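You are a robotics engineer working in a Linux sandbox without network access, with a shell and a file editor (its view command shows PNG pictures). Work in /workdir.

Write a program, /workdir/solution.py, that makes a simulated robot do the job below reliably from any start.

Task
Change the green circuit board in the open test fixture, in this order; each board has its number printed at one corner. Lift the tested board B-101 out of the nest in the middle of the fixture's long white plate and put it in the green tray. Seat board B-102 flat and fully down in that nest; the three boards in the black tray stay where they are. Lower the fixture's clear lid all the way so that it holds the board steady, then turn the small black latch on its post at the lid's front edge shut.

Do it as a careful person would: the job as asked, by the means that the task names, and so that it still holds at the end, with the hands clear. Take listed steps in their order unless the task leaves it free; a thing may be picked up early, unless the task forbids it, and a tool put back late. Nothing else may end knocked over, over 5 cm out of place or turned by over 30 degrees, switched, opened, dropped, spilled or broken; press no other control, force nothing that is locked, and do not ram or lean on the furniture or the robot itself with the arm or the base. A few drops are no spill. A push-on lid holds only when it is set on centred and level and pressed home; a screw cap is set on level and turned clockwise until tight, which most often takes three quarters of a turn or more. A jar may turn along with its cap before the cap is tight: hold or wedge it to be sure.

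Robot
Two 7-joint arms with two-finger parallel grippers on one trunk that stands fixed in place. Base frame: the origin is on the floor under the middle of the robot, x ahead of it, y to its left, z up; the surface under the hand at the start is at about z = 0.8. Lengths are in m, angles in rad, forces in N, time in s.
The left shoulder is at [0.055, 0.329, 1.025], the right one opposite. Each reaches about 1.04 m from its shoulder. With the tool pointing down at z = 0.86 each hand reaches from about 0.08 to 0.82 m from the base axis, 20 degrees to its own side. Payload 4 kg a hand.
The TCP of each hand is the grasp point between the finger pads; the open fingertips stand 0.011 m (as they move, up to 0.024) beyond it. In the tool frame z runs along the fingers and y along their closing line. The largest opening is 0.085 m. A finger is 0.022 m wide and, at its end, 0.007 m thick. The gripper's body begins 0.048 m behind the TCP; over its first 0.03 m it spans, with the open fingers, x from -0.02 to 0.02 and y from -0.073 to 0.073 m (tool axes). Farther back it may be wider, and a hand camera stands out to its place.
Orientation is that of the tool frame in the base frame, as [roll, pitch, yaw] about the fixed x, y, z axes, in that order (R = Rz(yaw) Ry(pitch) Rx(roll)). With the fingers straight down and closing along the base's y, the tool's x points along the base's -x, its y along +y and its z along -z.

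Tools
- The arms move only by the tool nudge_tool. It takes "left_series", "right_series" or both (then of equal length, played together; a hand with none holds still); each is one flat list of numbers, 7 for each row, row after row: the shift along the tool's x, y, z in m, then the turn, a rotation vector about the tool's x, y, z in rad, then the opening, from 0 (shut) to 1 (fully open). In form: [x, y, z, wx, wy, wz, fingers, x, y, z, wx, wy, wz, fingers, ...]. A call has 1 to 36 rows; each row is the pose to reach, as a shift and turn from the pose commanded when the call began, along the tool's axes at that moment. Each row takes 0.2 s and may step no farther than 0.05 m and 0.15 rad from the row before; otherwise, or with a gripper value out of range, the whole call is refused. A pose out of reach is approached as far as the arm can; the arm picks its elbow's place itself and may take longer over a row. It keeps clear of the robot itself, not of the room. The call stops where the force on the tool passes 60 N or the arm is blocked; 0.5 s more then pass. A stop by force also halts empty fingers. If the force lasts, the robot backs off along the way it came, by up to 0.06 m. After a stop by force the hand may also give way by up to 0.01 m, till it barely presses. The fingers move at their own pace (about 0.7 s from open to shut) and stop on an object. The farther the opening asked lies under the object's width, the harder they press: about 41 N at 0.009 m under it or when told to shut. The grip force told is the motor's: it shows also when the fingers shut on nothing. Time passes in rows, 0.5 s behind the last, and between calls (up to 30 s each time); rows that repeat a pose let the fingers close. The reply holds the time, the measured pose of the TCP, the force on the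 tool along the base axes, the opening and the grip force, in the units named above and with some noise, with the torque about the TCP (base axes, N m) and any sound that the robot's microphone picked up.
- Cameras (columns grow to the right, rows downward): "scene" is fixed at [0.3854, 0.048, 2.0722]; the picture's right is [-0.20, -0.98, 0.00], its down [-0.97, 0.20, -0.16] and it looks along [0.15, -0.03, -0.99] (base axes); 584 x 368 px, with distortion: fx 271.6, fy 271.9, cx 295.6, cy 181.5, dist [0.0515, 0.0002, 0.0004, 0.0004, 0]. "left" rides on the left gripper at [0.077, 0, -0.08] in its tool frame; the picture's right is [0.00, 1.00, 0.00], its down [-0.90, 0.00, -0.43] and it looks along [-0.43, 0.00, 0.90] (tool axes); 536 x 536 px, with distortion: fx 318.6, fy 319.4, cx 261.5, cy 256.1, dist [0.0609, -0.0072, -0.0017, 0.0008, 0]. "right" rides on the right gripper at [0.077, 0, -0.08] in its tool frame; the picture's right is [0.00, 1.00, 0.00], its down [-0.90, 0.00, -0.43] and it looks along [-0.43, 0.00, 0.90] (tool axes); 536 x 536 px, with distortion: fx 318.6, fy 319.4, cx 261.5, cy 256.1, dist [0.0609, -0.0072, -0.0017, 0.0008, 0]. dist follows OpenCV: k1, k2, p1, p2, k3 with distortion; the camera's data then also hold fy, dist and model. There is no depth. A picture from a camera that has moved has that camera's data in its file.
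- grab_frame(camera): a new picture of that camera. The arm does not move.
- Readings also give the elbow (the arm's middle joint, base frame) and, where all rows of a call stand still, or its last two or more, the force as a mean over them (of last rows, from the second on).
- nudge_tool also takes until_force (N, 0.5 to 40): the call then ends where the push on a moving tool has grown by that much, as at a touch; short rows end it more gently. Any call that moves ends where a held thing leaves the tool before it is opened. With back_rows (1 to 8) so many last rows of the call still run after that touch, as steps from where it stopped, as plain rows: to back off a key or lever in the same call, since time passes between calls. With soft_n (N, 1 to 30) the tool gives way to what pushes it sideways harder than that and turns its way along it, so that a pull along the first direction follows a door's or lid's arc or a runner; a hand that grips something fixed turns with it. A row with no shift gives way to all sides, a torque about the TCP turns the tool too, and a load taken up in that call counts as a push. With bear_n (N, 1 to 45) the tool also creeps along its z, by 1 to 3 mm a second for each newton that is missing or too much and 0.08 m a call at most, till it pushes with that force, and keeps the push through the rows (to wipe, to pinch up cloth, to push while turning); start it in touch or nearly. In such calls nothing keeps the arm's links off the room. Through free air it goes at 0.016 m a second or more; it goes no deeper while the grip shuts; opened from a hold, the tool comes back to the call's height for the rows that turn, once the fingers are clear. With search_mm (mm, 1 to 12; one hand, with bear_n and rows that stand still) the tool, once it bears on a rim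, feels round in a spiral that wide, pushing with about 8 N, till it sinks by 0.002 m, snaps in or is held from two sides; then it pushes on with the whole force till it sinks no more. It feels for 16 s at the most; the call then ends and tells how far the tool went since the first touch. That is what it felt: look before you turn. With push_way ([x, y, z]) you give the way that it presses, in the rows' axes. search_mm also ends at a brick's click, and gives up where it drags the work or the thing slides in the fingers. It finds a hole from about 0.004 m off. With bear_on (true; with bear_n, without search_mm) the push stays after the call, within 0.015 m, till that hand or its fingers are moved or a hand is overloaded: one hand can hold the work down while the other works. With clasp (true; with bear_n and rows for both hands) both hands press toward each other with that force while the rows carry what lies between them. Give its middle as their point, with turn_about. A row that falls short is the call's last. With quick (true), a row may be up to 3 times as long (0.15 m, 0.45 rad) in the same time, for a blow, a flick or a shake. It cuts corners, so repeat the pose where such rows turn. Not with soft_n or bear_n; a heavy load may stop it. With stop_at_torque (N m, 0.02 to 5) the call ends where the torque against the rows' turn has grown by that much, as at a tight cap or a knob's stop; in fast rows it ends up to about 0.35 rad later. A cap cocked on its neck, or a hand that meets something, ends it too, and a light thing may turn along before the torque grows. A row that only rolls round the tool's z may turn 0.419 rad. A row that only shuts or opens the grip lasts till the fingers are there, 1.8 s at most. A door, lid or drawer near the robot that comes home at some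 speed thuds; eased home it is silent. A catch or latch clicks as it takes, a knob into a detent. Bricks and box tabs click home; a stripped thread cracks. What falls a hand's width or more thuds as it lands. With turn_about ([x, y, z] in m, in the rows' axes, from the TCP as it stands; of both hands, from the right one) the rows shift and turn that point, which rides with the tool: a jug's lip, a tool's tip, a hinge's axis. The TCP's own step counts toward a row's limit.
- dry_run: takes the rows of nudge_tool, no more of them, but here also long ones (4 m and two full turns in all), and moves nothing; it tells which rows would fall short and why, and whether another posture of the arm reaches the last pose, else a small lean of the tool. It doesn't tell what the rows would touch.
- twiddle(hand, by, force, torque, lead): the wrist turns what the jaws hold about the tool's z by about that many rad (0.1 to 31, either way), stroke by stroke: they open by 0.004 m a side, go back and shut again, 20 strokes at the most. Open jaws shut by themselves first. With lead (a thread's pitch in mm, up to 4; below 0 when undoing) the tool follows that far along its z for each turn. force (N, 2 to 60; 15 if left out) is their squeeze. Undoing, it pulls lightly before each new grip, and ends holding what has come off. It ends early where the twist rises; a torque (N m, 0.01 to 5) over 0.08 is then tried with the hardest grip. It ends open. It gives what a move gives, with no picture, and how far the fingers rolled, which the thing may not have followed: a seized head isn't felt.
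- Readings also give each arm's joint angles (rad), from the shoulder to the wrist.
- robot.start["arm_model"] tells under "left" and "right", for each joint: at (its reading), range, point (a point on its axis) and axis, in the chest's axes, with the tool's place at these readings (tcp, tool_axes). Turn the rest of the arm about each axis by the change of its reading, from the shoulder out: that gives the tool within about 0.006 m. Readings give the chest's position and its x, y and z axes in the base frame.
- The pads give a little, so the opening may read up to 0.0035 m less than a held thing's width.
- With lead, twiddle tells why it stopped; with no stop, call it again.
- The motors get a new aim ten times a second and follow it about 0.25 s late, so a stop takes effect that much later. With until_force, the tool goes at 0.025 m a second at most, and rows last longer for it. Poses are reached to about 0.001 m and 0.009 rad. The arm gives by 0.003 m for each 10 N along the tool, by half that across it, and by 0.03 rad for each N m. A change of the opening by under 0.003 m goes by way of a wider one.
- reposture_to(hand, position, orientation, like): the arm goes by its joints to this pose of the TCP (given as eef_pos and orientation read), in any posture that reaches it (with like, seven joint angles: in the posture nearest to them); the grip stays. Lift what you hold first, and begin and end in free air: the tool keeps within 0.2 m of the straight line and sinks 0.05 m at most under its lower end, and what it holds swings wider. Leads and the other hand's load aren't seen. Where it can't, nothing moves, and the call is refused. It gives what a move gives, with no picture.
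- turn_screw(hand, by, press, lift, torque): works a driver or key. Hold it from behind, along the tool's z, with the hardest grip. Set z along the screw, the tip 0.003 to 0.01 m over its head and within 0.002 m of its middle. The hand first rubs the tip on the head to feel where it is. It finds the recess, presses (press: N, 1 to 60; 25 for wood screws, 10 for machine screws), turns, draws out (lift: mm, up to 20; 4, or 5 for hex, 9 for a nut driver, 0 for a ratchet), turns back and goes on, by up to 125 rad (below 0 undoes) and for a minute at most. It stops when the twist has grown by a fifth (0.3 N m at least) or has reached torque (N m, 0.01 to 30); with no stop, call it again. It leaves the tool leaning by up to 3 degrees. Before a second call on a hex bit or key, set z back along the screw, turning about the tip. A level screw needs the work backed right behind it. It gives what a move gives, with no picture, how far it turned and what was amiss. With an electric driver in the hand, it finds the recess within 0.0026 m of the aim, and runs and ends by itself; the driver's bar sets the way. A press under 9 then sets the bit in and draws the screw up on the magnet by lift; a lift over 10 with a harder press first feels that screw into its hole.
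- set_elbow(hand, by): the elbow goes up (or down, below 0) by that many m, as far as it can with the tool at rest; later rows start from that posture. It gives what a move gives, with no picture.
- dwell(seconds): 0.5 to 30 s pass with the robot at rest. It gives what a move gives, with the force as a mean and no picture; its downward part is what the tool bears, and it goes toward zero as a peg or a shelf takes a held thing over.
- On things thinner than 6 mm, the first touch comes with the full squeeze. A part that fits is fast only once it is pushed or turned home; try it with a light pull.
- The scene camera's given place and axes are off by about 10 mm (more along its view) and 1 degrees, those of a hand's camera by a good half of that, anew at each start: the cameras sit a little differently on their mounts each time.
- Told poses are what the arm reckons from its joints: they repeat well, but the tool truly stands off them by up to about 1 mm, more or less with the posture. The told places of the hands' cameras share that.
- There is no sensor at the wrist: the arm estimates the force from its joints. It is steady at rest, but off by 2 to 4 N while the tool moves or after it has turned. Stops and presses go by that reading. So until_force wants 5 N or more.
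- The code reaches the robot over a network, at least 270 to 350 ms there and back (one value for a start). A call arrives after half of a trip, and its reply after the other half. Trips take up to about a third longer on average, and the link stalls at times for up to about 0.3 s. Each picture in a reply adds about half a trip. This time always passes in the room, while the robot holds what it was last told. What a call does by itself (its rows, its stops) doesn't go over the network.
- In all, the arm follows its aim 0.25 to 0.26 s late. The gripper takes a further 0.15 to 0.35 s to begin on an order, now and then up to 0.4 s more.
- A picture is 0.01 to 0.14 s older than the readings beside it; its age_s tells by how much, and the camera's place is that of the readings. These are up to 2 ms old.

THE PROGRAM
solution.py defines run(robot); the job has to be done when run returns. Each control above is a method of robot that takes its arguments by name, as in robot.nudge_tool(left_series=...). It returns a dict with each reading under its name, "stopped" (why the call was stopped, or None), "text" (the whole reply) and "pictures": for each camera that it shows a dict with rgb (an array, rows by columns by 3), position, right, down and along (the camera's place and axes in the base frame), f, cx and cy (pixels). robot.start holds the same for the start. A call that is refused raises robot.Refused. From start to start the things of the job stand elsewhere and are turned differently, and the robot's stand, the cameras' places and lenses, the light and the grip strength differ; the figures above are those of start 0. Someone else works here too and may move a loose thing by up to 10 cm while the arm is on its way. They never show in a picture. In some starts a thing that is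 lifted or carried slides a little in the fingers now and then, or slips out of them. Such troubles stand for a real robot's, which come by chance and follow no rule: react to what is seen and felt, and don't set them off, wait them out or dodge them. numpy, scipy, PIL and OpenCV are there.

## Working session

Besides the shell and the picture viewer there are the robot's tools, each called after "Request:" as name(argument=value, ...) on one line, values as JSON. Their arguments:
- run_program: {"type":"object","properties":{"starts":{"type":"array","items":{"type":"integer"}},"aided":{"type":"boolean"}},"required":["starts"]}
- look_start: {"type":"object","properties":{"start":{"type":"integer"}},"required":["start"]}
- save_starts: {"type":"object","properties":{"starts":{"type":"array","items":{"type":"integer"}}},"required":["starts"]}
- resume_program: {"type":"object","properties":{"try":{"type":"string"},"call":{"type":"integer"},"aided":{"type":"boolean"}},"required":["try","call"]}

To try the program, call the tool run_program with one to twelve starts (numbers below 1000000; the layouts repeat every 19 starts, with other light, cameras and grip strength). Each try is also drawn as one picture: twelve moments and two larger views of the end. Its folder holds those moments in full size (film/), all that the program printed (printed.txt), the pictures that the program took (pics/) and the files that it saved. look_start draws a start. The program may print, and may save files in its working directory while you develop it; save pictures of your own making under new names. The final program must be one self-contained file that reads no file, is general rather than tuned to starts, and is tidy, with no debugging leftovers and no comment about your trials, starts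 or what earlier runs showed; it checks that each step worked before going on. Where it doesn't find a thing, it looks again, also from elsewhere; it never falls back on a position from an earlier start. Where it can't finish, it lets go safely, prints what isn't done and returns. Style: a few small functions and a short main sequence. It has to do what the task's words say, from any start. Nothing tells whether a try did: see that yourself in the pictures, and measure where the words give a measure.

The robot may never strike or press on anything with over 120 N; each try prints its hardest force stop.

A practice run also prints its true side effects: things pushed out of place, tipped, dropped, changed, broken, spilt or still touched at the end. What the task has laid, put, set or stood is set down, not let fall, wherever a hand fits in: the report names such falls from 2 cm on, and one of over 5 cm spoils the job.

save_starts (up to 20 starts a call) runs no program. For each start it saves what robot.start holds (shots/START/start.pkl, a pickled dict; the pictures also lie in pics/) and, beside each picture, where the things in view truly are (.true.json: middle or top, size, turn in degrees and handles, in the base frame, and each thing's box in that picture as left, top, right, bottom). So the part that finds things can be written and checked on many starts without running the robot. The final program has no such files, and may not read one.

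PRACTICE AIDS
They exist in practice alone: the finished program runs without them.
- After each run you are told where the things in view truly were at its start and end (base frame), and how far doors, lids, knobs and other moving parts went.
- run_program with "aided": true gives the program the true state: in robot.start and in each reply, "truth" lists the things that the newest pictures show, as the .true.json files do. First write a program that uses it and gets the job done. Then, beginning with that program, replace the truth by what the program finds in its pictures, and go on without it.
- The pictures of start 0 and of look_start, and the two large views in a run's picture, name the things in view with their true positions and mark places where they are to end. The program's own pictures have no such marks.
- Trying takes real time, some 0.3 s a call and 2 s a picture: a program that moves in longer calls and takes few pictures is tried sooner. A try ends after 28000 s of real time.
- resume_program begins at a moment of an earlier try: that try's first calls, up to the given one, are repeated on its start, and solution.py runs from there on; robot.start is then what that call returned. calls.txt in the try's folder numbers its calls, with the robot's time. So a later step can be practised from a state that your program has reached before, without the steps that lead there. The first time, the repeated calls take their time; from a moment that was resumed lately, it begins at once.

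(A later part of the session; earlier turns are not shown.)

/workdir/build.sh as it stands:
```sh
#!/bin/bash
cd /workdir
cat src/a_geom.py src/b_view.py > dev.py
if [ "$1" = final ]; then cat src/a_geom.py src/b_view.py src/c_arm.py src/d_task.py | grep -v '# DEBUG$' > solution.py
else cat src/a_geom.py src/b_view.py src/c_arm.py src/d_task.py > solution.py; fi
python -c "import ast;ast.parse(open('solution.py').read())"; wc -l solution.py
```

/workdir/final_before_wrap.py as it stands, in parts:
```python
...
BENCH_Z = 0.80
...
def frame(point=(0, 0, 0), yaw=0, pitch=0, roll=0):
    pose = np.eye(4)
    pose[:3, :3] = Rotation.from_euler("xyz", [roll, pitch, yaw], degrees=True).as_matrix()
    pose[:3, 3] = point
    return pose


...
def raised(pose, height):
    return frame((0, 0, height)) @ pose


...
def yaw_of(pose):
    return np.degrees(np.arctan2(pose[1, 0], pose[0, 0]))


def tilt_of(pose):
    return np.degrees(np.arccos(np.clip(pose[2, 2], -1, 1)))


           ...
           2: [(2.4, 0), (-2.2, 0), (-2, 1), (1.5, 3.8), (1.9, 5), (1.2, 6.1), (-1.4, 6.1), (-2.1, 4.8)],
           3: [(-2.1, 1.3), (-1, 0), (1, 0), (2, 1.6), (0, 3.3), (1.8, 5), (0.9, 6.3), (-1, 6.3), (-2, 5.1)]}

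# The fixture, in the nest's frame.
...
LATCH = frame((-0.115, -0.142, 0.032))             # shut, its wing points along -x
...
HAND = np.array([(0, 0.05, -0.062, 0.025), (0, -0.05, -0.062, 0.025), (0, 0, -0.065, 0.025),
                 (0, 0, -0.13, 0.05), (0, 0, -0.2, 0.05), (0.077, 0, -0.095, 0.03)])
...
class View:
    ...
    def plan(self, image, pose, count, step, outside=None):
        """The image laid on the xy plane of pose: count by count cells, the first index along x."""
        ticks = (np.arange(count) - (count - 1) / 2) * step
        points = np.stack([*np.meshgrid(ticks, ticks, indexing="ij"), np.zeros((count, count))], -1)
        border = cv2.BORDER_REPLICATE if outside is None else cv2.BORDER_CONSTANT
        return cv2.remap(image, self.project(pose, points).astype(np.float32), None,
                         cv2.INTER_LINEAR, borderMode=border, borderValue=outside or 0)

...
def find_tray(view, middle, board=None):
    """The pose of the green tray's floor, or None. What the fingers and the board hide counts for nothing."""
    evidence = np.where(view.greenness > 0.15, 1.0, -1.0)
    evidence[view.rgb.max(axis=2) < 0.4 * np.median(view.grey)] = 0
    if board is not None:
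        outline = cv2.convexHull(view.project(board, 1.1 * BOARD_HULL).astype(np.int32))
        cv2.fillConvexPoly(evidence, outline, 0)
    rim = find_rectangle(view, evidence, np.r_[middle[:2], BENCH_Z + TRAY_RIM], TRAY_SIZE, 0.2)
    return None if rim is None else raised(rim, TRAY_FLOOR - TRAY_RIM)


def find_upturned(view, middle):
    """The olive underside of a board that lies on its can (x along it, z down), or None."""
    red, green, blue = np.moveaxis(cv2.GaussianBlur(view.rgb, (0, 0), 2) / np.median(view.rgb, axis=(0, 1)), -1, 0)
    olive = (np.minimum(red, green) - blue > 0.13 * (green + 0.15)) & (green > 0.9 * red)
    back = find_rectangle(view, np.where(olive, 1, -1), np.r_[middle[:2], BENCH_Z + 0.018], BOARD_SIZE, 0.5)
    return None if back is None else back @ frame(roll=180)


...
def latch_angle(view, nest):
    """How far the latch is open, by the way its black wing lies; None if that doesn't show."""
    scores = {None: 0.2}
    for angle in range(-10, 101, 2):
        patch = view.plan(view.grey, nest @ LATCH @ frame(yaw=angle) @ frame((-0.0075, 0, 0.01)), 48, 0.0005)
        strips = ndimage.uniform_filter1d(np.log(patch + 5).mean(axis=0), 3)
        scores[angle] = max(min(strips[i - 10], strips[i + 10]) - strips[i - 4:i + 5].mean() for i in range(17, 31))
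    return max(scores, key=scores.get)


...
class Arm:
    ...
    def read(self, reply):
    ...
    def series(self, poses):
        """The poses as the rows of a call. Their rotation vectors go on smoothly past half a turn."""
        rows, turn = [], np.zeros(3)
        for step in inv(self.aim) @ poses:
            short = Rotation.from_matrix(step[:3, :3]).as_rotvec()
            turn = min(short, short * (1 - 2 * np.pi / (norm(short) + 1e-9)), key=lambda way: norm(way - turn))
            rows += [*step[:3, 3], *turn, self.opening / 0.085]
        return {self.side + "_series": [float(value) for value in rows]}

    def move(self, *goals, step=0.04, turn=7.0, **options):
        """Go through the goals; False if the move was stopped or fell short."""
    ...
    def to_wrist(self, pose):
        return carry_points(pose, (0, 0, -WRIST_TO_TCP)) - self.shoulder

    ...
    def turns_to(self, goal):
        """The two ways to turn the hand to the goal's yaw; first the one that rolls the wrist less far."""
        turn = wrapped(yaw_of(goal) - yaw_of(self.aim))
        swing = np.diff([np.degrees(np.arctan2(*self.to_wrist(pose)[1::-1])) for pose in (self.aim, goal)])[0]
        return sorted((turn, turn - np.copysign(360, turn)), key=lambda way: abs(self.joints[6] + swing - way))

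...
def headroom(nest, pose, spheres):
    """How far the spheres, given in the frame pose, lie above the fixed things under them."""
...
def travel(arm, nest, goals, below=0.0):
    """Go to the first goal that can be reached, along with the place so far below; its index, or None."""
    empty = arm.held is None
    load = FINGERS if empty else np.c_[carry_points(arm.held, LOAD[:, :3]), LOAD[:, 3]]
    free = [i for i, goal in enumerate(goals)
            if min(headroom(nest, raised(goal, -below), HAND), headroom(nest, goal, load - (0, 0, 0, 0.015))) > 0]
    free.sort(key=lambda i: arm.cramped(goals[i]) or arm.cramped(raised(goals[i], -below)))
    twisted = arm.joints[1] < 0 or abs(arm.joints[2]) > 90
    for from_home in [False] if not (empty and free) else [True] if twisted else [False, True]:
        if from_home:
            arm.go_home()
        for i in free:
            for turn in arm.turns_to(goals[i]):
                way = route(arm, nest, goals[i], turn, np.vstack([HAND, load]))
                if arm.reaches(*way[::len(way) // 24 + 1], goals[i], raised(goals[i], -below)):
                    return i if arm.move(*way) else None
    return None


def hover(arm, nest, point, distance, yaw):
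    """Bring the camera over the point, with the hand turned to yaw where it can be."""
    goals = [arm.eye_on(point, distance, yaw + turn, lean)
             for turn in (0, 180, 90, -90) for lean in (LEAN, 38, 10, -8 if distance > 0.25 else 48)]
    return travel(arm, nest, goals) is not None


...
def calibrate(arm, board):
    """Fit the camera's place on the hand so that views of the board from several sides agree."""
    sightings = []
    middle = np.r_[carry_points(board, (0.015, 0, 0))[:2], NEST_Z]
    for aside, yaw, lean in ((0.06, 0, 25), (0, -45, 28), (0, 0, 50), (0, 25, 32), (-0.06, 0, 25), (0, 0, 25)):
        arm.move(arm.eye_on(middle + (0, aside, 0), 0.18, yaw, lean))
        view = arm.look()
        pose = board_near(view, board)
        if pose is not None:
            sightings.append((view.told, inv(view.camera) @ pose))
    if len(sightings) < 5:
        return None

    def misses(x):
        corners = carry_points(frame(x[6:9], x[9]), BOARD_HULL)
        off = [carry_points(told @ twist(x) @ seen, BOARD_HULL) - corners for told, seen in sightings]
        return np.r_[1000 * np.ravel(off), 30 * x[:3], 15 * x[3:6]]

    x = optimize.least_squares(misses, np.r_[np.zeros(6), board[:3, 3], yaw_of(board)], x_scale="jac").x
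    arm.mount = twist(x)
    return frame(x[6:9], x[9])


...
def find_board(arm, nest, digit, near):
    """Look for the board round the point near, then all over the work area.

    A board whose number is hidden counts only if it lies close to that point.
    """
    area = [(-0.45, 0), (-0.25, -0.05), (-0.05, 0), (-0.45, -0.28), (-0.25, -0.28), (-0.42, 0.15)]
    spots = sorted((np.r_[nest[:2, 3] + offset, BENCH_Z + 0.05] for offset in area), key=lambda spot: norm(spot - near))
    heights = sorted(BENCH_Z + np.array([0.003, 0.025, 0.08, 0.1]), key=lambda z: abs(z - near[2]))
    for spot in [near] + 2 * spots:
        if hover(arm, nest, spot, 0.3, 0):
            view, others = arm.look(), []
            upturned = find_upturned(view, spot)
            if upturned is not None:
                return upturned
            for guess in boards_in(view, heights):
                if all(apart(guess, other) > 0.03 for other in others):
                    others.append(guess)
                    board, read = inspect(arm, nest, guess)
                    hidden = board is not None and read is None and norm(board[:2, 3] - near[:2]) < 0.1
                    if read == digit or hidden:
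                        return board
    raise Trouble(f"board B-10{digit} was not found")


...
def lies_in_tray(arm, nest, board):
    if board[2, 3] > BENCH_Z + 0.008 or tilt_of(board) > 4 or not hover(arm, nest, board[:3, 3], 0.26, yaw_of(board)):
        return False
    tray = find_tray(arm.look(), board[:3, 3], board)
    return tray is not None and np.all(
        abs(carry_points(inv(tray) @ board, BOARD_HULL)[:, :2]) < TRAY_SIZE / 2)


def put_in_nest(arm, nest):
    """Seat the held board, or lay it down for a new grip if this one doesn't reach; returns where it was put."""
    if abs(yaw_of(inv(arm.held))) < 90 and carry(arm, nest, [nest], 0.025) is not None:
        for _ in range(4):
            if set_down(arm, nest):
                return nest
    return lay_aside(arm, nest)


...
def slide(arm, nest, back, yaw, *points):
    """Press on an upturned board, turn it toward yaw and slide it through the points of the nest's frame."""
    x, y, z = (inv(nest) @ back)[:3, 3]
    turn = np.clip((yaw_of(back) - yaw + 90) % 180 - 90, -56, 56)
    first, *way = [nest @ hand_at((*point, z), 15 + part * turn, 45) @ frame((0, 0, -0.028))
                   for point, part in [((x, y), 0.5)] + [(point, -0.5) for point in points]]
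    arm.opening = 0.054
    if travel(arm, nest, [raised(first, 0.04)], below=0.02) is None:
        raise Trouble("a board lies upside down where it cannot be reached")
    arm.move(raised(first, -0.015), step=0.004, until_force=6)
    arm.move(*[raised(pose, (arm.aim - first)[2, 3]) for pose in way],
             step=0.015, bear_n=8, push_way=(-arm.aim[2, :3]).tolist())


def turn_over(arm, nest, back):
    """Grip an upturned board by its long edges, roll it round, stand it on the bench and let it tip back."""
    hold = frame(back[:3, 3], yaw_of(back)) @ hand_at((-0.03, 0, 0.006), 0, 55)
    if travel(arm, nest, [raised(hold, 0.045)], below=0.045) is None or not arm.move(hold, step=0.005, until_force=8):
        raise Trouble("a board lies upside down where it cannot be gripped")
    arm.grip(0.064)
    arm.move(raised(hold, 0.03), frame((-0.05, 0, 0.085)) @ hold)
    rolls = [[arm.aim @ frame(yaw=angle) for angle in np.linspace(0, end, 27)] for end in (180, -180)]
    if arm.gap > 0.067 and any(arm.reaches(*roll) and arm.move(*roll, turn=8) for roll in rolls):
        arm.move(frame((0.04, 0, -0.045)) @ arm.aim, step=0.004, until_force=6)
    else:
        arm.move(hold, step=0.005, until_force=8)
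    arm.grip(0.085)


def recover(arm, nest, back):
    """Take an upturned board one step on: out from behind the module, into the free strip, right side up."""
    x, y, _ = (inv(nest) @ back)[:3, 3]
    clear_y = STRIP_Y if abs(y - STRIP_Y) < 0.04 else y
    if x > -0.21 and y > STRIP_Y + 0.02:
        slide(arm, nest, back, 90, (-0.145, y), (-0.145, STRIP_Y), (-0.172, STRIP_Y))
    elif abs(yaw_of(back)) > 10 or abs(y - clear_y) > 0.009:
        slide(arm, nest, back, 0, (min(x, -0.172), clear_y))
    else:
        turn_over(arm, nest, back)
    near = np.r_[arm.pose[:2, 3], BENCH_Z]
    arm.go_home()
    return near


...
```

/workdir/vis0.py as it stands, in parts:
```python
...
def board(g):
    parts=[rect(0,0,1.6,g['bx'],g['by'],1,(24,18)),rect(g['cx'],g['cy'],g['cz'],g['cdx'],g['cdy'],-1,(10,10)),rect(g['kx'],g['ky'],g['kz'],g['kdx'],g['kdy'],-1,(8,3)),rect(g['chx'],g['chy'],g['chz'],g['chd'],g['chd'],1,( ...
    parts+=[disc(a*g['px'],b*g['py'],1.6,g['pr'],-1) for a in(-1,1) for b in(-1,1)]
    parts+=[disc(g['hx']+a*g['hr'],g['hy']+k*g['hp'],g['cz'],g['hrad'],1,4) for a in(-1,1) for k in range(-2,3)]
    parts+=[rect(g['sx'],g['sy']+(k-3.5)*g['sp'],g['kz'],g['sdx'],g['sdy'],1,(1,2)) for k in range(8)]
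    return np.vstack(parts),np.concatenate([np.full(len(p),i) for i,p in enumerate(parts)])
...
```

```bash
cd /workdir && cp -r src src_before_wrap && cat > /tmp/wrap.py <<'EOF'
import glob
pairs = [
('''           3: [(-2.1, 1.3), (-1, 0), (1, 0), (2, 1.6), (0, 3.3), (1.8, 5), (0.9, 6.3), (-1, 6.3), (-2, 5.1)]}''',
 '''           3: [(-2.1, 1.3), (-1, 0), (1, 0), (2, 1.6), (0, 3.3),
               (1.8, 5), (0.9, 6.3), (-1, 6.3), (-2, 5.1)]}'''),
('''    """The pose of the green tray's floor, or None. What the fingers and the board hide counts for nothing."""''',
 '''    """The pose of the green tray's floor, or None. What fingers and board hide counts for nothing."""'''),
('''    red, green, blue = np.moveaxis(cv2.GaussianBlur(view.rgb, (0, 0), 2) / np.median(view.rgb, axis=(0, 1)), -1, 0)''',
 '''    balanced = cv2.GaussianBlur(view.rgb, (0, 0), 2) / np.median(view.rgb, axis=(0, 1))
    red, green, blue = np.moveaxis(balanced, -1, 0)'''),
('''        patch = view.plan(view.grey, nest @ LATCH @ frame(yaw=angle) @ frame((-0.0075, 0, 0.01)), 48, 0.0005)''',
 '''        wing = nest @ LATCH @ frame(yaw=angle) @ frame((-0.0075, 0, 0.01))
        patch = view.plan(view.grey, wing, 48, 0.0005)'''),
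('''        scores[angle] = max(min(strips[i - 10], strips[i + 10]) - strips[i - 4:i + 5].mean() for i in range(17, 31))''',
 '''        scores[angle] = max(min(strips[i - 10], strips[i + 10]) - strips[i - 4:i + 5].mean()
                            for i in range(17, 31))'''),
('''            turn = min(short, short * (1 - 2 * np.pi / (norm(short) + 1e-9)), key=lambda way: norm(way - turn))''',
 '''            long = short * (1 - 2 * np.pi / (norm(short) + 1e-9))
            turn = min(short, long, key=lambda way: norm(way - turn))'''),
('''        swing = np.diff([np.degrees(np.arctan2(*self.to_wrist(pose)[1::-1])) for pose in (self.aim, goal)])[0]
        return sorted((turn, turn - np.copysign(360, turn)), key=lambda way: abs(self.joints[6] + swing - way))''',
 '''        before, after = (np.degrees(np.arctan2(*self.to_wrist(pose)[1::-1])) for pose in (self.aim, goal))
        roll = self.joints[6] + (after - before)
        return sorted((turn, turn - np.copysign(360, turn)), key=lambda way: abs(roll - way))'''),
('''    free = [i for i, goal in enumerate(goals)
            if min(headroom(nest, raised(goal, -below), HAND), headroom(nest, goal, load - (0, 0, 0, 0.015))) > 0]''',
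 '''    free = [i for i, goal in enumerate(goals) if headroom(nest, raised(goal, -below), HAND) > 0
            and headroom(nest, goal, load - (0, 0, 0, 0.015)) > 0]'''),
('''    for aside, yaw, lean in ((0.06, 0, 25), (0, -45, 28), (0, 0, 50), (0, 25, 32), (-0.06, 0, 25), (0, 0, 25)):''',
 '''    for aside, yaw, lean in ((0.06, 0, 25), (0, -45, 28), (0, 0, 50),
                             (0, 25, 32), (-0.06, 0, 25), (0, 0, 25)):'''),
('''    spots = sorted((np.r_[nest[:2, 3] + offset, BENCH_Z + 0.05] for offset in area), key=lambda spot: norm(spot - near))''',
 '''    spots = [np.r_[nest[:2, 3] + offset, BENCH_Z + 0.05] for offset in area]
    spots.sort(key=lambda spot: norm(spot - near))'''),
('''    if board[2, 3] > BENCH_Z + 0.008 or tilt_of(board) > 4 or not hover(arm, nest, board[:3, 3], 0.26, yaw_of(board)):''',
 '''    low_and_flat = board[2, 3] <= BENCH_Z + 0.008 and tilt_of(board) <= 4
    if not (low_and_flat and hover(arm, nest, board[:3, 3], 0.26, yaw_of(board))):'''),
('''    """Seat the held board, or lay it down for a new grip if this one doesn't reach; returns where it was put."""''',
 '''    """Seat the held board, or lay it down if this grip doesn't reach; returns where it was put."""'''),
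('''    """Press on an upturned board, turn it toward yaw and slide it through the points of the nest's frame."""''',
 '''    """Press on an upturned board, turn it toward yaw and slide it through points of the nest's frame."""'''),
('''    """Grip an upturned board by its long edges, roll it round, stand it on the bench and let it tip back."""''',
 '''    """Grip an upturned board by its long edges, roll it round, stand it down and let it tip back."""'''),
('''    if travel(arm, nest, [raised(hold, 0.045)], below=0.045) is None or not arm.move(hold, step=0.005, until_force=8):''',
 '''    over = travel(arm, nest, [raised(hold, 0.045)], below=0.045) is not None
    if not (over and arm.move(hold, step=0.005, until_force=8)):'''),
('''    """Take an upturned board one step on: out from behind the module, into the free strip, right side up."""''',
 '''    """Take an upturned board one step on: from behind the module, into the free strip, right side up."""'''),
]
files = {f: open(f).read() for f in ['src/a_geom.py','src/b_view.py','src/c_arm.py','src/d_task.py']}
for old, new in pairs:
    hit = [f for f in files if old in files[f]]
    assert len(hit) == 1 and files[hit[0]].count(old) == 1, old
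    files[hit[0]] = files[hit[0]].replace(old, new)
for f, t in files.items():
    open(f, 'w').write(t)
EOF
python /tmp/wrap.py && ./build.sh final && awk 'length > 108 {print NR": "length": "$0}' solution.py; diff final_before_wrap.py solution.py; python -m pyflakes solution.py 2>&1 | head; grep -n -i -E "debug|open\(|start [0-9]|trial" solution.py
```

```text
912 solution.py
136c136,137
<            3: [(-2.1, 1.3), (-1, 0), (1, 0), (2, 1.6), (0, 3.3), (1.8, 5), (0.9, 6.3), (-1, 6.3), (-2, 5.1)]}
---
>            3: [(-2.1, 1.3), (-1, 0), (1, 0), (2, 1.6), (0, 3.3),
>                (1.8, 5), (0.9, 6.3), (-1, 6.3), (-2, 5.1)]}
333c334
<     """The pose of the green tray's floor, or None. What the fingers and the board hide counts for nothing."""
---
>     """The pose of the green tray's floor, or None. What fingers and board hide counts for nothing."""
345c346,347
<     red, green, blue = np.moveaxis(cv2.GaussianBlur(view.rgb, (0, 0), 2) / np.median(view.rgb, axis=(0, 1)), -1, 0)
---
>     balanced = cv2.GaussianBlur(view.rgb, (0, 0), 2) / np.median(view.rgb, axis=(0, 1))
>     red, green, blue = np.moveaxis(balanced, -1, 0)
375c377,378
<         patch = view.plan(view.grey, nest @ LATCH @ frame(yaw=angle) @ frame((-0.0075, 0, 0.01)), 48, 0.0005)
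---
>         wing = nest @ LATCH @ frame(yaw=angle) @ frame((-0.0075, 0, 0.01))
>         patch = view.plan(view.grey, wing, 48, 0.0005)
377c380,381
<         scores[angle] = max(min(strips[i - 10], strips[i + 10]) - strips[i - 4:i + 5].mean() for i in range(17, 31))
---
>         scores[angle] = max(min(strips[i - 10], strips[i + 10]) - strips[i - 4:i + 5].mean()
>                             for i in range(17, 31))
418c422,423
<             turn = min(short, short * (1 - 2 * np.pi / (norm(short) + 1e-9)), key=lambda way: norm(way - turn))
---
>             long = short * (1 - 2 * np.pi / (norm(short) + 1e-9))
>             turn = min(short, long, key=lambda way: norm(way - turn))
488,489c493,495
<         swing = np.diff([np.degrees(np.arctan2(*self.to_wrist(pose)[1::-1])) for pose in (self.aim, goal)])[0]
<         return sorted((turn, turn - np.copysign(360, turn)), key=lambda way: abs(self.joints[6] + swing - way))
---
>         before, after = (np.degrees(np.arctan2(*self.to_wrist(pose)[1::-1])) for pose in (self.aim, goal))
>         roll = self.joints[6] + (after - before)
>         return sorted((turn, turn - np.copysign(360, turn)), key=lambda way: abs(roll - way))
528,529c534,535
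<     free = [i for i, goal in enumerate(goals)
<             if min(headroom(nest, raised(goal, -below), HAND), headroom(nest, goal, load - (0, 0, 0, 0.015))) > 0]
---
>     free = [i for i, goal in enumerate(goals) if headroom(nest, raised(goal, -below), HAND) > 0
>             and headroom(nest, goal, load - (0, 0, 0, 0.015)) > 0]
556c562,563
<     for aside, yaw, lean in ((0.06, 0, 25), (0, -45, 28), (0, 0, 50), (0, 25, 32), (-0.06, 0, 25), (0, 0, 25)):
---
>     for aside, yaw, lean in ((0.06, 0, 25), (0, -45, 28), (0, 0, 50),
>                              (0, 25, 32), (-0.06, 0, 25), (0, 0, 25)):
609c616,617
<     spots = sorted((np.r_[nest[:2, 3] + offset, BENCH_Z + 0.05] for offset in area), key=lambda spot: norm(spot - near))
---
>     spots = [np.r_[nest[:2, 3] + offset, BENCH_Z + 0.05] for offset in area]
>     spots.sort(key=lambda spot: norm(spot - near))
718c726,727
<     if board[2, 3] > BENCH_Z + 0.008 or tilt_of(board) > 4 or not hover(arm, nest, board[:3, 3], 0.26, yaw_of(board)):
---
>     low_and_flat = board[2, 3] <= BENCH_Z + 0.008 and tilt_of(board) <= 4
>     if not (low_and_flat and hover(arm, nest, board[:3, 3], 0.26, yaw_of(board))):
726c735
<     """Seat the held board, or lay it down for a new grip if this one doesn't reach; returns where it was put."""
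---
>     """Seat the held board, or lay it down if this grip doesn't reach; returns where it was put."""
752c761
<     """Press on an upturned board, turn it toward yaw and slide it through the points of the nest's frame."""
---
>     """Press on an upturned board, turn it toward yaw and slide it through points of the nest's frame."""
766c775
<     """Grip an upturned board by its long edges, roll it round, stand it on the bench and let it tip back."""
---
>     """Grip an upturned board by its long edges, roll it round, stand it down and let it tip back."""
768c777,778
<     if travel(arm, nest, [raised(hold, 0.045)], below=0.045) is None or not arm.move(hold, step=0.005, until_force=8):
---
>     over = travel(arm, nest, [raised(hold, 0.045)], below=0.045) is not None
>     if not (over and arm.move(hold, step=0.005, until_force=8)):
781c791
<     """Take an upturned board one step on: out from behind the module, into the free strip, right side up."""
---
>     """Take an upturned board one step on: from behind the module, into the free strip, right side up."""
python3.13: No module named pyflakes
```

Request:
run_program(starts=[38,39,40,41,42,43,44,45,46,47,48,49], aided=false)

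```text
start 38: the program ran to its end; ended at 222 s after 129 calls; force stops 0; side effects: none; picture: runs/027_start38/film.png
truly, at the start (base frame, m): circuit board middle [0.742, 0.127, 0.909], turned 90.0 degrees; green tray top [0.256, -0.127, 0.803], turned 76.0 degrees; circuit board middle [0.322, 0.111, 0.809], turned 130.0 degrees; board nest top [0.742, 0.127, 0.9], turned 90.0 degrees; acrylic fixture lid middle [0.889, 0.119, 1.099], turned to 72.0 degrees (shut 0.0, open 72.0); lid latch middle [0.627, -0.016, 0.936], turned to 90.0 degrees (shut 0.0, open 90.0); module cover middle [0.548, 0.299, 0.979], turned 90.0 degrees; electronics module middle [0.54, 0.299, 0.971], turned 90.0 degrees; circuit board middle [0.474, -0.435, 0.813], turned 87.0 degrees; module cover middle [0.52, 0.435, 0.818], turned 93.0 degrees; grey case cover middle [0.5, -0.235, 0.806], turned 94.0 degrees; programming plug middle [0.45, 0.545, 0.847], turned 90.0 degrees; electronics module middle [0.512, 0.435, 0.81], turned 93.0 degrees; circuit board middle [0.567, -0.435, 0.813], turned 93.0 degrees; board tray middle [0.52, -0.495, 0.811], turned 90.0 degrees; programming lead middle [0.572, 0.473, 0.813]
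truly, at the end (base frame, m): circuit board middle [0.259, -0.123, 0.813], turned 72.0 degrees; green tray top [0.256, -0.127, 0.803], turned 76.0 degrees; circuit board middle [0.742, 0.128, 0.909], turned 90.0 degrees; board nest top [0.742, 0.127, 0.9], turned 90.0 degrees; acrylic fixture lid middle [0.751, 0.119, 0.931], turned to -0.0 degrees (shut 0.0, open 72.0); lid latch middle [0.627, -0.015, 0.936], turned to -0.0 degrees (shut 0.0, open 90.0); module cover middle [0.548, 0.299, 0.979], turned 90.0 degrees; electronics module middle [0.54, 0.299, 0.971], turned 90.0 degrees; tray-side clamp lever middle [0.76, -0.165, 0.955], turned to -0.0 degrees (shut 0.0, open 58.0); module cover middle [0.52, 0.435, 0.818], turned 93.0 degrees; circuit board middle [0.567, -0.435, 0.813], turned 93.0 degrees; circuit board middle [0.474, -0.435, 0.813], turned 87.0 degrees; sprung pressure fingers middle [0.741, 0.117, 0.919], slid to 0.0014 (shut 0.0, open 0.003); grey case cover middle [0.5, -0.235, 0.806], turned 94.0 degrees; tray-side clamp arm middle [0.76, -0.144, 0.915], turned to 0.0 degrees (shut 0.0, open 90.0); board tray middle [0.52, -0.495, 0.811], turned 90.0 degrees
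truly, parts that move: acrylic fixture lid turns from 0 (shut) to 72 (open) degrees: 72 at the start, -0 to 72 on the way, -0 at the end; lid latch turns from 0 (shut) to 90 (open) degrees: 90 at the start, -0 to 90 on the way, -0 at the end; tray-side clamp lever turns from 0 (shut) to 58 (open) degrees: -0 at the start, -0 to -0 on the way, -0 at the end; tray-side clamp arm turns from 0 (shut) to 90 (open) degrees: 0 at the start, 0 to 0 on the way, 0 at the end; sprung pressure fingers slides from 0 (shut) to 3 (open) mm: -0 at the start, -0 to 1.4 on the way, 1.4 at the end; console-side clamp lever turns from 0 (shut) to 58 (open) degrees: -0 at the start, -0 to -0 on the way, -0 at the end; console-side clamp arm turns from 0 (shut) to 90 (open) degrees: 0 at the start, 0 to 0 on the way, 0 at the end
Done.

start 39: the program ran to its end; ended at 242 s after 133 calls; force stops 0; side effects: none; picture: runs/027_start39/film.png
truly, at the start (base frame, m): circuit board middle [0.742, 0.127, 0.909], turned 90.0 degrees; green tray top [0.299, -0.193, 0.803], turned 73.0 degrees; circuit board middle [0.329, 0.108, 0.809], turned -17.0 degrees; board nest top [0.742, 0.127, 0.9], turned 90.0 degrees; acrylic fixture lid middle [0.889, 0.119, 1.099], turned to 72.0 degrees (shut 0.0, open 72.0); lid latch middle [0.627, -0.016, 0.936], turned to 90.0 degrees (shut 0.0, open 90.0); module cover middle [0.548, 0.299, 0.979], turned 90.0 degrees; electronics module middle [0.54, 0.299, 0.971], turned 90.0 degrees; circuit board middle [0.474, -0.435, 0.813], turned 87.0 degrees; module cover middle [0.52, 0.435, 0.818], turned 93.0 degrees; grey case cover middle [0.5, -0.235, 0.806], turned 94.0 degrees; programming plug middle [0.45, 0.545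, 0.847], turned 90.0 degrees; pass tray middle [0.299, -0.193, 0.811], turned 73.0 degrees; electronics module middle [0.512, 0.435, 0.81], turned 93.0 degrees; circuit board middle [0.567, -0.435, 0.813], turned 93.0 degrees; board tray middle [0.52, -0.495, 0.811], turned 90.0 degrees
truly, at the end (base frame, m): circuit board middle [0.3, -0.197, 0.813], turned 75.0 degrees; green tray top [0.299, -0.193, 0.803], turned 73.0 degrees; circuit board middle [0.742, 0.126, 0.909], turned 90.0 degrees; board nest top [0.742, 0.127, 0.9], turned 90.0 degrees; acrylic fixture lid middle [0.751, 0.119, 0.931], turned to -0.0 degrees (shut 0.0, open 72.0); lid latch middle [0.627, -0.015, 0.936], turned to -0.0 degrees (shut 0.0, open 90.0); module cover middle [0.548, 0.299, 0.979], turned 90.0 degrees; electronics module middle [0.54, 0.299, 0.971], turned 90.0 degrees; console-side clamp lever middle [0.73, 0.393, 0.955], turned to -0.0 degrees (shut 0.0, open 58.0); console-side clamp arm middle [0.73, 0.373, 0.915], turned to 0.0 degrees (shut 0.0, open 90.0); tray-side clamp lever middle [0.76, -0.165, 0.955], turned to -0.0 degrees (shut 0.0, open 58.0); module cover middle [0.52, 0.435, 0.818], turned 93.0 degrees; circuit board middle [0.567, -0.435, 0.813], turned 93.0 degrees; electronics module middle [0.512, 0.435, 0.81], turned 93.0 degrees; programming lead middle [0.572, 0.473, 0.813]; circuit board middle [0.474, -0.435, 0.813], turned 87.0 degrees
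truly, parts that move: acrylic fixture lid turns from 0 (shut) to 72 (open) degrees: 72 at the start, -0 to 72 on the way, -0 at the end; lid latch turns from 0 (shut) to 90 (open) degrees: 90 at the start, -0 to 90 on the way, -0 at the end; tray-side clamp lever turns from 0 (shut) to 58 (open) degrees: -0 at the start, -0 to -0 on the way, -0 at the end; tray-side clamp arm turns from 0 (shut) to 90 (open) degrees: 0 at the start, 0 to 0 on the way, 0 at the end; sprung pressure fingers slides from 0 (shut) to 3 (open) mm: -0 at the start, -0 to 1.4 on the way, 1.4 at the end; console-side clamp lever turns from 0 (shut) to 58 (open) degrees: -0 at the start, -0 to -0 on the way, -0 at the end; console-side clamp arm turns from 0 (shut) to 90 (open) degrees: 0 at the start, 0 to 0 on the way, 0 at the end; air cylinder barrel turns from 0 (shut) to -40 (open) degrees: -34.5 at the start, -34.5 to 0 on the way, 0 at the end
Done.

start 40: the program ran to its end; ended at 313 s after 179 calls; force stops 0; side effects: none; picture: runs/027_start40/film.png
truly, at the start (base frame, m): circuit board middle [0.792, 0.127, 0.909], turned 90.0 degrees; green tray top [0.322, -0.326, 0.803], turned 97.0 degrees; circuit board middle [0.376, 0.106, 0.809], turned -8.0 degrees; board nest top [0.792, 0.127, 0.9], turned 90.0 degrees; acrylic fixture lid middle [0.939, 0.119, 1.099], turned to 72.0 degrees (shut 0.0, open 72.0); lid latch middle [0.677, -0.016, 0.936], turned to 90.0 degrees (shut 0.0, open 90.0); module cover middle [0.598, 0.299, 0.979], turned 90.0 degrees; electronics module middle [0.59, 0.299, 0.971], turned 90.0 degrees; pass tray middle [0.322, -0.326, 0.811], turned 97.0 degrees; circuit board middle [0.524, -0.435, 0.813], turned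 87.0 degrees; programming plug middle [0.5, 0.545, 0.847], turned 90.0 degrees; module cover middle [0.57, 0.435, 0.818], turned 93.0 degrees; grey case cover middle [0.55, -0.235, 0.806], turned 94.0 degrees; electronics module middle [0.562, 0.435, 0.81], turned 93.0 degrees; board tray middle [0.57, -0.495, 0.811], turned 90.0 degrees; circuit board middle [0.617, -0.435, 0.813], turned 93.0 degrees
truly, at the end (base frame, m): circuit board middle [0.323, -0.327, 0.813], turned 99.0 degrees; green tray top [0.322, -0.326, 0.803], turned 97.0 degrees; circuit board middle [0.793, 0.128, 0.909], turned 90.0 degrees; board nest top [0.792, 0.127, 0.9], turned 90.0 degrees; acrylic fixture lid middle [0.801, 0.119, 0.931], turned to -0.0 degrees (shut 0.0, open 72.0); lid latch middle [0.677, -0.015, 0.936], turned to -0.0 degrees (shut 0.0, open 90.0); module cover middle [0.598, 0.299, 0.979], turned 90.0 degrees; electronics module middle [0.59, 0.299, 0.971], turned 90.0 degrees; console-side clamp lever middle [0.78, 0.393, 0.955], turned to -0.0 degrees (shut 0.0, open 58.0); console-side clamp arm middle [0.78, 0.373, 0.915], turned to 0.0 degrees (shut 0.0, open 90.0); module cover middle [0.57, 0.435, 0.818], turned 93.0 degrees; circuit board middle [0.524, -0.435, 0.813], turned 87.0 degrees; circuit board middle [0.617, -0.435, 0.813], turned 93.0 degrees; electronics module middle [0.562, 0.435, 0.81], turned 93.0 degrees; grey case cover middle [0.55, -0.235, 0.806], turned 94.0 degrees; tray-side clamp lever middle [0.81, -0.165, 0.955], turned to -0.0 degrees (shut 0.0, open 58.0)
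truly, parts that move: acrylic fixture lid turns from 0 (shut) to 72 (open) degrees: 72 at the start, -0 to 72 on the way, -0 at the end; lid latch turns from 0 (shut) to 90 (open) degrees: 90 at the start, -0 to 90 on the way, -0 at the end; tray-side clamp lever turns from 0 (shut) to 58 (open) degrees: -0 at the start, -0 to -0 on the way, -0 at the end; sprung pressure fingers slides from 0 (shut) to 3 (open) mm: -0 at the start, -0 to 1.4 on the way, 1.4 at the end; console-side clamp arm turns from 0 (shut) to 90 (open) degrees: 0 at the start, 0 to 0 on the way, 0 at the end; console-side clamp lever turns from 0 (shut) to 58 (open) degrees: -0 at the start, -0 to -0 on the way, -0 at the end; tray-side clamp arm turns from 0 (shut) to 90 (open) degrees: 0 at the start, 0 to 0 on the way, 0 at the end
Done.

start 41: the program ran to its end; ended at 311 s after 166 calls; force stops 0; side effects: none; picture: runs/027_start41/film.png
truly, at the start (base frame, m): circuit board middle [0.742, 0.177, 0.909], turned 90.0 degrees; green tray top [0.309, -0.003, 0.803], turned -55.0 degrees; circuit board middle [0.271, 0.18, 0.809], turned -150.0 degrees; board nest top [0.742, 0.177, 0.9], turned 90.0 degrees; acrylic fixture lid middle [0.889, 0.169, 1.099], turned to 72.0 degrees (shut 0.0, open 72.0); lid latch middle [0.627, 0.034, 0.936], turned to 90.0 degrees (shut 0.0, open 90.0); module cover middle [0.548, 0.349, 0.979], turned 90.0 degrees; electronics module middle [0.54, 0.349, 0.971], turned 90.0 degrees; circuit board middle [0.474, -0.385, 0.813], turned 87.0 degrees; board tray middle [0.52, -0.445, 0.811], turned 90.0 degrees; module cover middle [0.52, 0.485, 0.818], turned 93.0 degrees; circuit board middle [0.567, -0.385, 0.813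], turned 93.0 degrees; grey case cover middle [0.5, -0.185, 0.806], turned 94.0 degrees; electronics module middle [0.512, 0.485, 0.81], turned 93.0 degrees; module cover middle [0.505, 0.135, 0.818], turned 86.0 degrees; programming plug middle [0.45, 0.595, 0.847], turned 90.0 degrees
truly, at the end (base frame, m): circuit board middle [0.312, -0.003, 0.813], turned 33.0 degrees; green tray top [0.309, -0.003, 0.803], turned -55.0 degrees; circuit board middle [0.743, 0.177, 0.909], turned 90.0 degrees; board nest top [0.742, 0.177, 0.9], turned 90.0 degrees; acrylic fixture lid middle [0.751, 0.169, 0.931], turned to -0.0 degrees (shut 0.0, open 72.0); lid latch middle [0.627, 0.035, 0.936], turned to -0.0 degrees (shut 0.0, open 90.0); module cover middle [0.548, 0.349, 0.979], turned 90.0 degrees; electronics module middle [0.54, 0.349, 0.971], turned 90.0 degrees; console-side clamp lever middle [0.73, 0.443, 0.955], turned to -0.0 degrees (shut 0.0, open 58.0); console-side clamp arm middle [0.73, 0.423, 0.915], turned to 0.0 degrees (shut 0.0, open 90.0); module cover middle [0.52, 0.485, 0.818], turned 93.0 degrees; circuit board middle [0.567, -0.385, 0.813], turned 93.0 degrees; electronics module middle [0.512, 0.485, 0.81], turned 93.0 degrees; circuit board middle [0.474, -0.385, 0.813], turned 87.0 degrees; programming lead middle [0.572, 0.523, 0.813]; board tray middle [0.52, -0.445, 0.811], turned 90.0 degrees
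truly, parts that move: acrylic fixture lid turns from 0 (shut) to 72 (open) degrees: 72 at the start, -0 to 72 on the way, -0 at the end; lid latch turns from 0 (shut) to 90 (open) degrees: 90 at the start, -0 to 90 on the way, -0 at the end; tray-side clamp lever turns from 0 (shut) to 58 (open) degrees: -0 at the start, -0 to -0 on the way, -0 at the end; sprung pressure fingers slides from 0 (shut) to 3 (open) mm: -0 at the start, -0 to 1.4 on the way, 1.4 at the end; tray-side clamp arm turns from 0 (shut) to 90 (open) degrees: 0 at the start, 0 to 0 on the way, 0 at the end; console-side clamp arm turns from 0 (shut) to 90 (open) degrees: 0 at the start, 0 to 0 on the way, 0 at the end; console-side clamp lever turns from 0 (shut) to 58 (open) degrees: -0 at the start, -0 to -0 on the way, -0 at the end; air cylinder barrel turns from 0 (shut) to -40 (open) degrees: 0 at the start, 0 to 0 on the way, 0 at the end
Done.

start 42: the program ran to its end; ended at 241 s after 132 calls; force stops 0; side effects: none; picture: runs/027_start42/film.png
truly, at the start (base frame, m): circuit board middle [0.742, 0.127, 0.909], turned 90.0 degrees; green tray top [0.268, -0.13, 0.803], turned -61.0 degrees; circuit board middle [0.233, 0.083, 0.809], turned 95.0 degrees; board nest top [0.742, 0.127, 0.9], turned 90.0 degrees; acrylic fixture lid middle [0.889, 0.119, 1.099], turned to 72.0 degrees (shut 0.0, open 72.0); lid latch middle [0.627, -0.016, 0.936], turned to 90.0 degrees (shut 0.0, open 90.0); module cover middle [0.548, 0.299, 0.979], turned 90.0 degrees; electronics module middle [0.54, 0.299, 0.971], turned 90.0 degrees; circuit board middle [0.474, -0.435, 0.813], turned 87.0 degrees; module cover middle [0.52, 0.435, 0.818], turned 93.0 degrees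; grey case cover middle [0.5, -0.235, 0.806], turned 94.0 degrees; programming plug middle [0.45, 0.545, 0.847], turned 90.0 degrees; electronics module middle [0.512, 0.435, 0.81], turned 93.0 degrees; circuit board middle [0.567, -0.435, 0.813], turned 93.0 degrees; board tray middle [0.52, -0.495, 0.811], turned 90.0 degrees; pass tray middle [0.268, -0.13, 0.811], turned -61.0 degrees
truly, at the end (base frame, m): circuit board middle [0.27, -0.131, 0.813], turned 30.0 degrees; green tray top [0.268, -0.13, 0.803], turned -61.0 degrees; circuit board middle [0.742, 0.127, 0.909], turned 90.0 degrees; board nest top [0.742, 0.127, 0.9], turned 90.0 degrees; acrylic fixture lid middle [0.751, 0.119, 0.931], turned to -0.0 degrees (shut 0.0, open 72.0); lid latch middle [0.627, -0.015, 0.936], turned to -0.0 degrees (shut 0.0, open 90.0); module cover middle [0.548, 0.299, 0.979], turned 90.0 degrees; electronics module middle [0.54, 0.299, 0.971], turned 90.0 degrees; console-side clamp lever middle [0.73, 0.393, 0.955], turned to -0.0 degrees (shut 0.0, open 58.0); console-side clamp arm middle [0.73, 0.373, 0.915], turned to 0.0 degrees (shut 0.0, open 90.0); tray-side clamp lever middle [0.76, -0.165, 0.955], turned to -0.0 degrees (shut 0.0, open 58.0); module cover middle [0.52, 0.435, 0.818], turned 93.0 degrees; circuit board middle [0.567, -0.435, 0.813], turned 93.0 degrees; electronics module middle [0.512, 0.435, 0.81], turned 93.0 degrees; circuit board middle [0.474, -0.435, 0.813], turned 87.0 degrees; programming lead middle [0.572, 0.473, 0.813]
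truly, parts that move: acrylic fixture lid turns from 0 (shut) to 72 (open) degrees: 72 at the start, -0 to 72 on the way, -0 at the end; lid latch turns from 0 (shut) to 90 (open) degrees: 90 at the start, -0 to 90 on the way, -0 at the end; tray-side clamp lever turns from 0 (shut) to 58 (open) degrees: -0 at the start, -0 to -0 on the way, -0 at the end; tray-side clamp arm turns from 0 (shut) to 90 (open) degrees: 0 at the start, 0 to 0 on the way, 0 at the end; sprung pressure fingers slides from 0 (shut) to 3 (open) mm: -0 at the start, -0 to 1.4 on the way, 1.4 at the end; console-side clamp lever turns from 0 (shut) to 58 (open) degrees: -0 at the start, -0 to -0 on the way, -0 at the end; console-side clamp arm turns from 0 (shut) to 90 (open) degrees: 0 at the start, 0 to 0 on the way, 0 at the end
Done.

start 43: the program ran to its end; ended at 265 s after 141 calls; force stops 0; side effects: none; picture: runs/027_start43/film.png
truly, at the start (base frame, m): circuit board middle [0.742, 0.227, 0.909], turned 90.0 degrees; green tray top [0.223, -0.248, 0.803], turned 4.0 degrees; circuit board middle [0.325, 0.238, 0.809], turned -27.0 degrees; board nest top [0.742, 0.227, 0.9], turned 90.0 degrees; acrylic fixture lid middle [0.889, 0.219, 1.099], turned to 72.0 degrees (shut 0.0, open 72.0); lid latch middle [0.627, 0.084, 0.936], turned to 90.0 degrees (shut 0.0, open 90.0); module cover middle [0.548, 0.399, 0.979], turned 90.0 degrees; electronics module middle [0.54, 0.399, 0.971], turned 90.0 degrees; circuit board middle [0.474, -0.335, 0.813], turned 87.0 degrees; board tray middle [0.52, -0.395, 0.811], turned 90.0 degrees; module cover middle [0.505, 0.185, 0.818], turned 86.0 degrees; pass tray middle [0.223, -0.248, 0.811], turned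 4.0 degrees; circuit board middle [0.567, -0.335, 0.813], turned 93.0 degrees; electronics module middle [0.497, 0.186, 0.81], turned 86.0 degrees; circuit board middle [0.566, -0.454, 0.813], turned 89.0 degrees; module cover middle [0.52, 0.535, 0.818], turned 93.0 degrees
truly, at the end (base frame, m): circuit board middle [0.223, -0.251, 0.813], turned 3.0 degrees; green tray top [0.223, -0.248, 0.803], turned 4.0 degrees; circuit board middle [0.742, 0.228, 0.909], turned 90.0 degrees; board nest top [0.742, 0.227, 0.9], turned 90.0 degrees; acrylic fixture lid middle [0.751, 0.219, 0.931], turned to -0.0 degrees (shut 0.0, open 72.0); lid latch middle [0.627, 0.085, 0.936], turned to -0.0 degrees (shut 0.0, open 90.0); module cover middle [0.548, 0.399, 0.979], turned 90.0 degrees; electronics module middle [0.54, 0.399, 0.971], turned 90.0 degrees; console-side clamp lever middle [0.73, 0.493, 0.955], turned to -0.0 degrees (shut 0.0, open 58.0); console-side clamp arm middle [0.73, 0.473, 0.915], turned to 0.0 degrees (shut 0.0, open 90.0); module cover middle [0.52, 0.535, 0.818], turned 93.0 degrees; circuit board middle [0.567, -0.335, 0.813], turned 93.0 degrees; electronics module middle [0.512, 0.535, 0.81], turned 93.0 degrees; board tray middle [0.52, -0.395, 0.811], turned 90.0 degrees; circuit board middle [0.566, -0.454, 0.813], turned 89.0 degrees; circuit board middle [0.474, -0.335, 0.813], turned 87.0 degrees
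truly, parts that move: acrylic fixture lid turns from 0 (shut) to 72 (open) degrees: 72 at the start, -0 to 72 on the way, -0 at the end; lid latch turns from 0 (shut) to 90 (open) degrees: 90 at the start, -0 to 90 on the way, -0 at the end; tray-side clamp lever turns from 0 (shut) to 58 (open) degrees: -0 at the start, -0 to -0 on the way, -0 at the end; sprung pressure fingers slides from 0 (shut) to 3 (open) mm: -0 at the start, -0 to 1.4 on the way, 1.4 at the end; tray-side clamp arm turns from 0 (shut) to 90 (open) degrees: 0 at the start, 0 to 0 on the way, 0 at the end; console-side clamp arm turns from 0 (shut) to 90 (open) degrees: 0 at the start, 0 to 0 on the way, 0 at the end; console-side clamp lever turns from 0 (shut) to 58 (open) degrees: -0 at the start, -0 to -0 on the way, -0 at the end; air cylinder barrel turns from 0 (shut) to -40 (open) degrees: -34.5 at the start, -34.5 to 0 on the way, 0 at the end
Done.

start 44: the program ran to its end; ended at 311 s after 166 calls; force stops 0; side effects: none; picture: runs/027_start44/film.png
truly, at the start (base frame, m): circuit board middle [0.742, 0.227, 0.909], turned 90.0 degrees; green tray top [0.241, -0.188, 0.803], turned -163.0 degrees; circuit board middle [0.32, 0.194, 0.809], turned 64.0 degrees; board nest top [0.742, 0.227, 0.9], turned 90.0 degrees; acrylic fixture lid middle [0.889, 0.219, 1.099], turned to 72.0 degrees (shut 0.0, open 72.0); lid latch middle [0.627, 0.084, 0.936], turned to 90.0 degrees (shut 0.0, open 90.0); module cover middle [0.548, 0.399, 0.979], turned 90.0 degrees; electronics module middle [0.54, 0.399, 0.971], turned 90.0 degrees; circuit board middle [0.474, -0.335, 0.813], turned 87.0 degrees; board tray middle [0.52, -0.395, 0.811], turned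 90.0 degrees; module cover middle [0.505, 0.185, 0.818], turned 86.0 degrees; circuit board middle [0.567, -0.335, 0.813], turned 93.0 degrees; electronics module middle [0.497, 0.186, 0.81], turned 86.0 degrees; pass tray middle [0.241, -0.188, 0.811], turned -163.0 degrees; circuit board middle [0.566, -0.454, 0.813], turned 89.0 degrees; module cover middle [0.52, 0.535, 0.818], turned 93.0 degrees
truly, at the end (base frame, m): circuit board middle [0.243, -0.19, 0.813], turned 18.0 degrees; green tray top [0.241, -0.188, 0.803], turned -163.0 degrees; circuit board middle [0.743, 0.228, 0.909], turned 90.0 degrees; board nest top [0.742, 0.227, 0.9], turned 90.0 degrees; acrylic fixture lid middle [0.751, 0.219, 0.931], turned to -0.0 degrees (shut 0.0, open 72.0); lid latch middle [0.627, 0.085, 0.936], turned to -0.0 degrees (shut 0.0, open 90.0); module cover middle [0.548, 0.399, 0.979], turned 90.0 degrees; electronics module middle [0.54, 0.399, 0.971], turned 90.0 degrees; console-side clamp lever middle [0.73, 0.493, 0.955], turned to -0.0 degrees (shut 0.0, open 58.0); console-side clamp arm middle [0.73, 0.473, 0.915], turned to 0.0 degrees (shut 0.0, open 90.0); module cover middle [0.52, 0.535, 0.818], turned 93.0 degrees; circuit board middle [0.567, -0.335, 0.813], turned 93.0 degrees; board tray middle [0.52, -0.395, 0.811], turned 90.0 degrees; circuit board middle [0.566, -0.454, 0.813], turned 89.0 degrees; electronics module middle [0.512, 0.535, 0.81], turned 93.0 degrees; circuit board middle [0.474, -0.335, 0.813], turned 87.0 degrees
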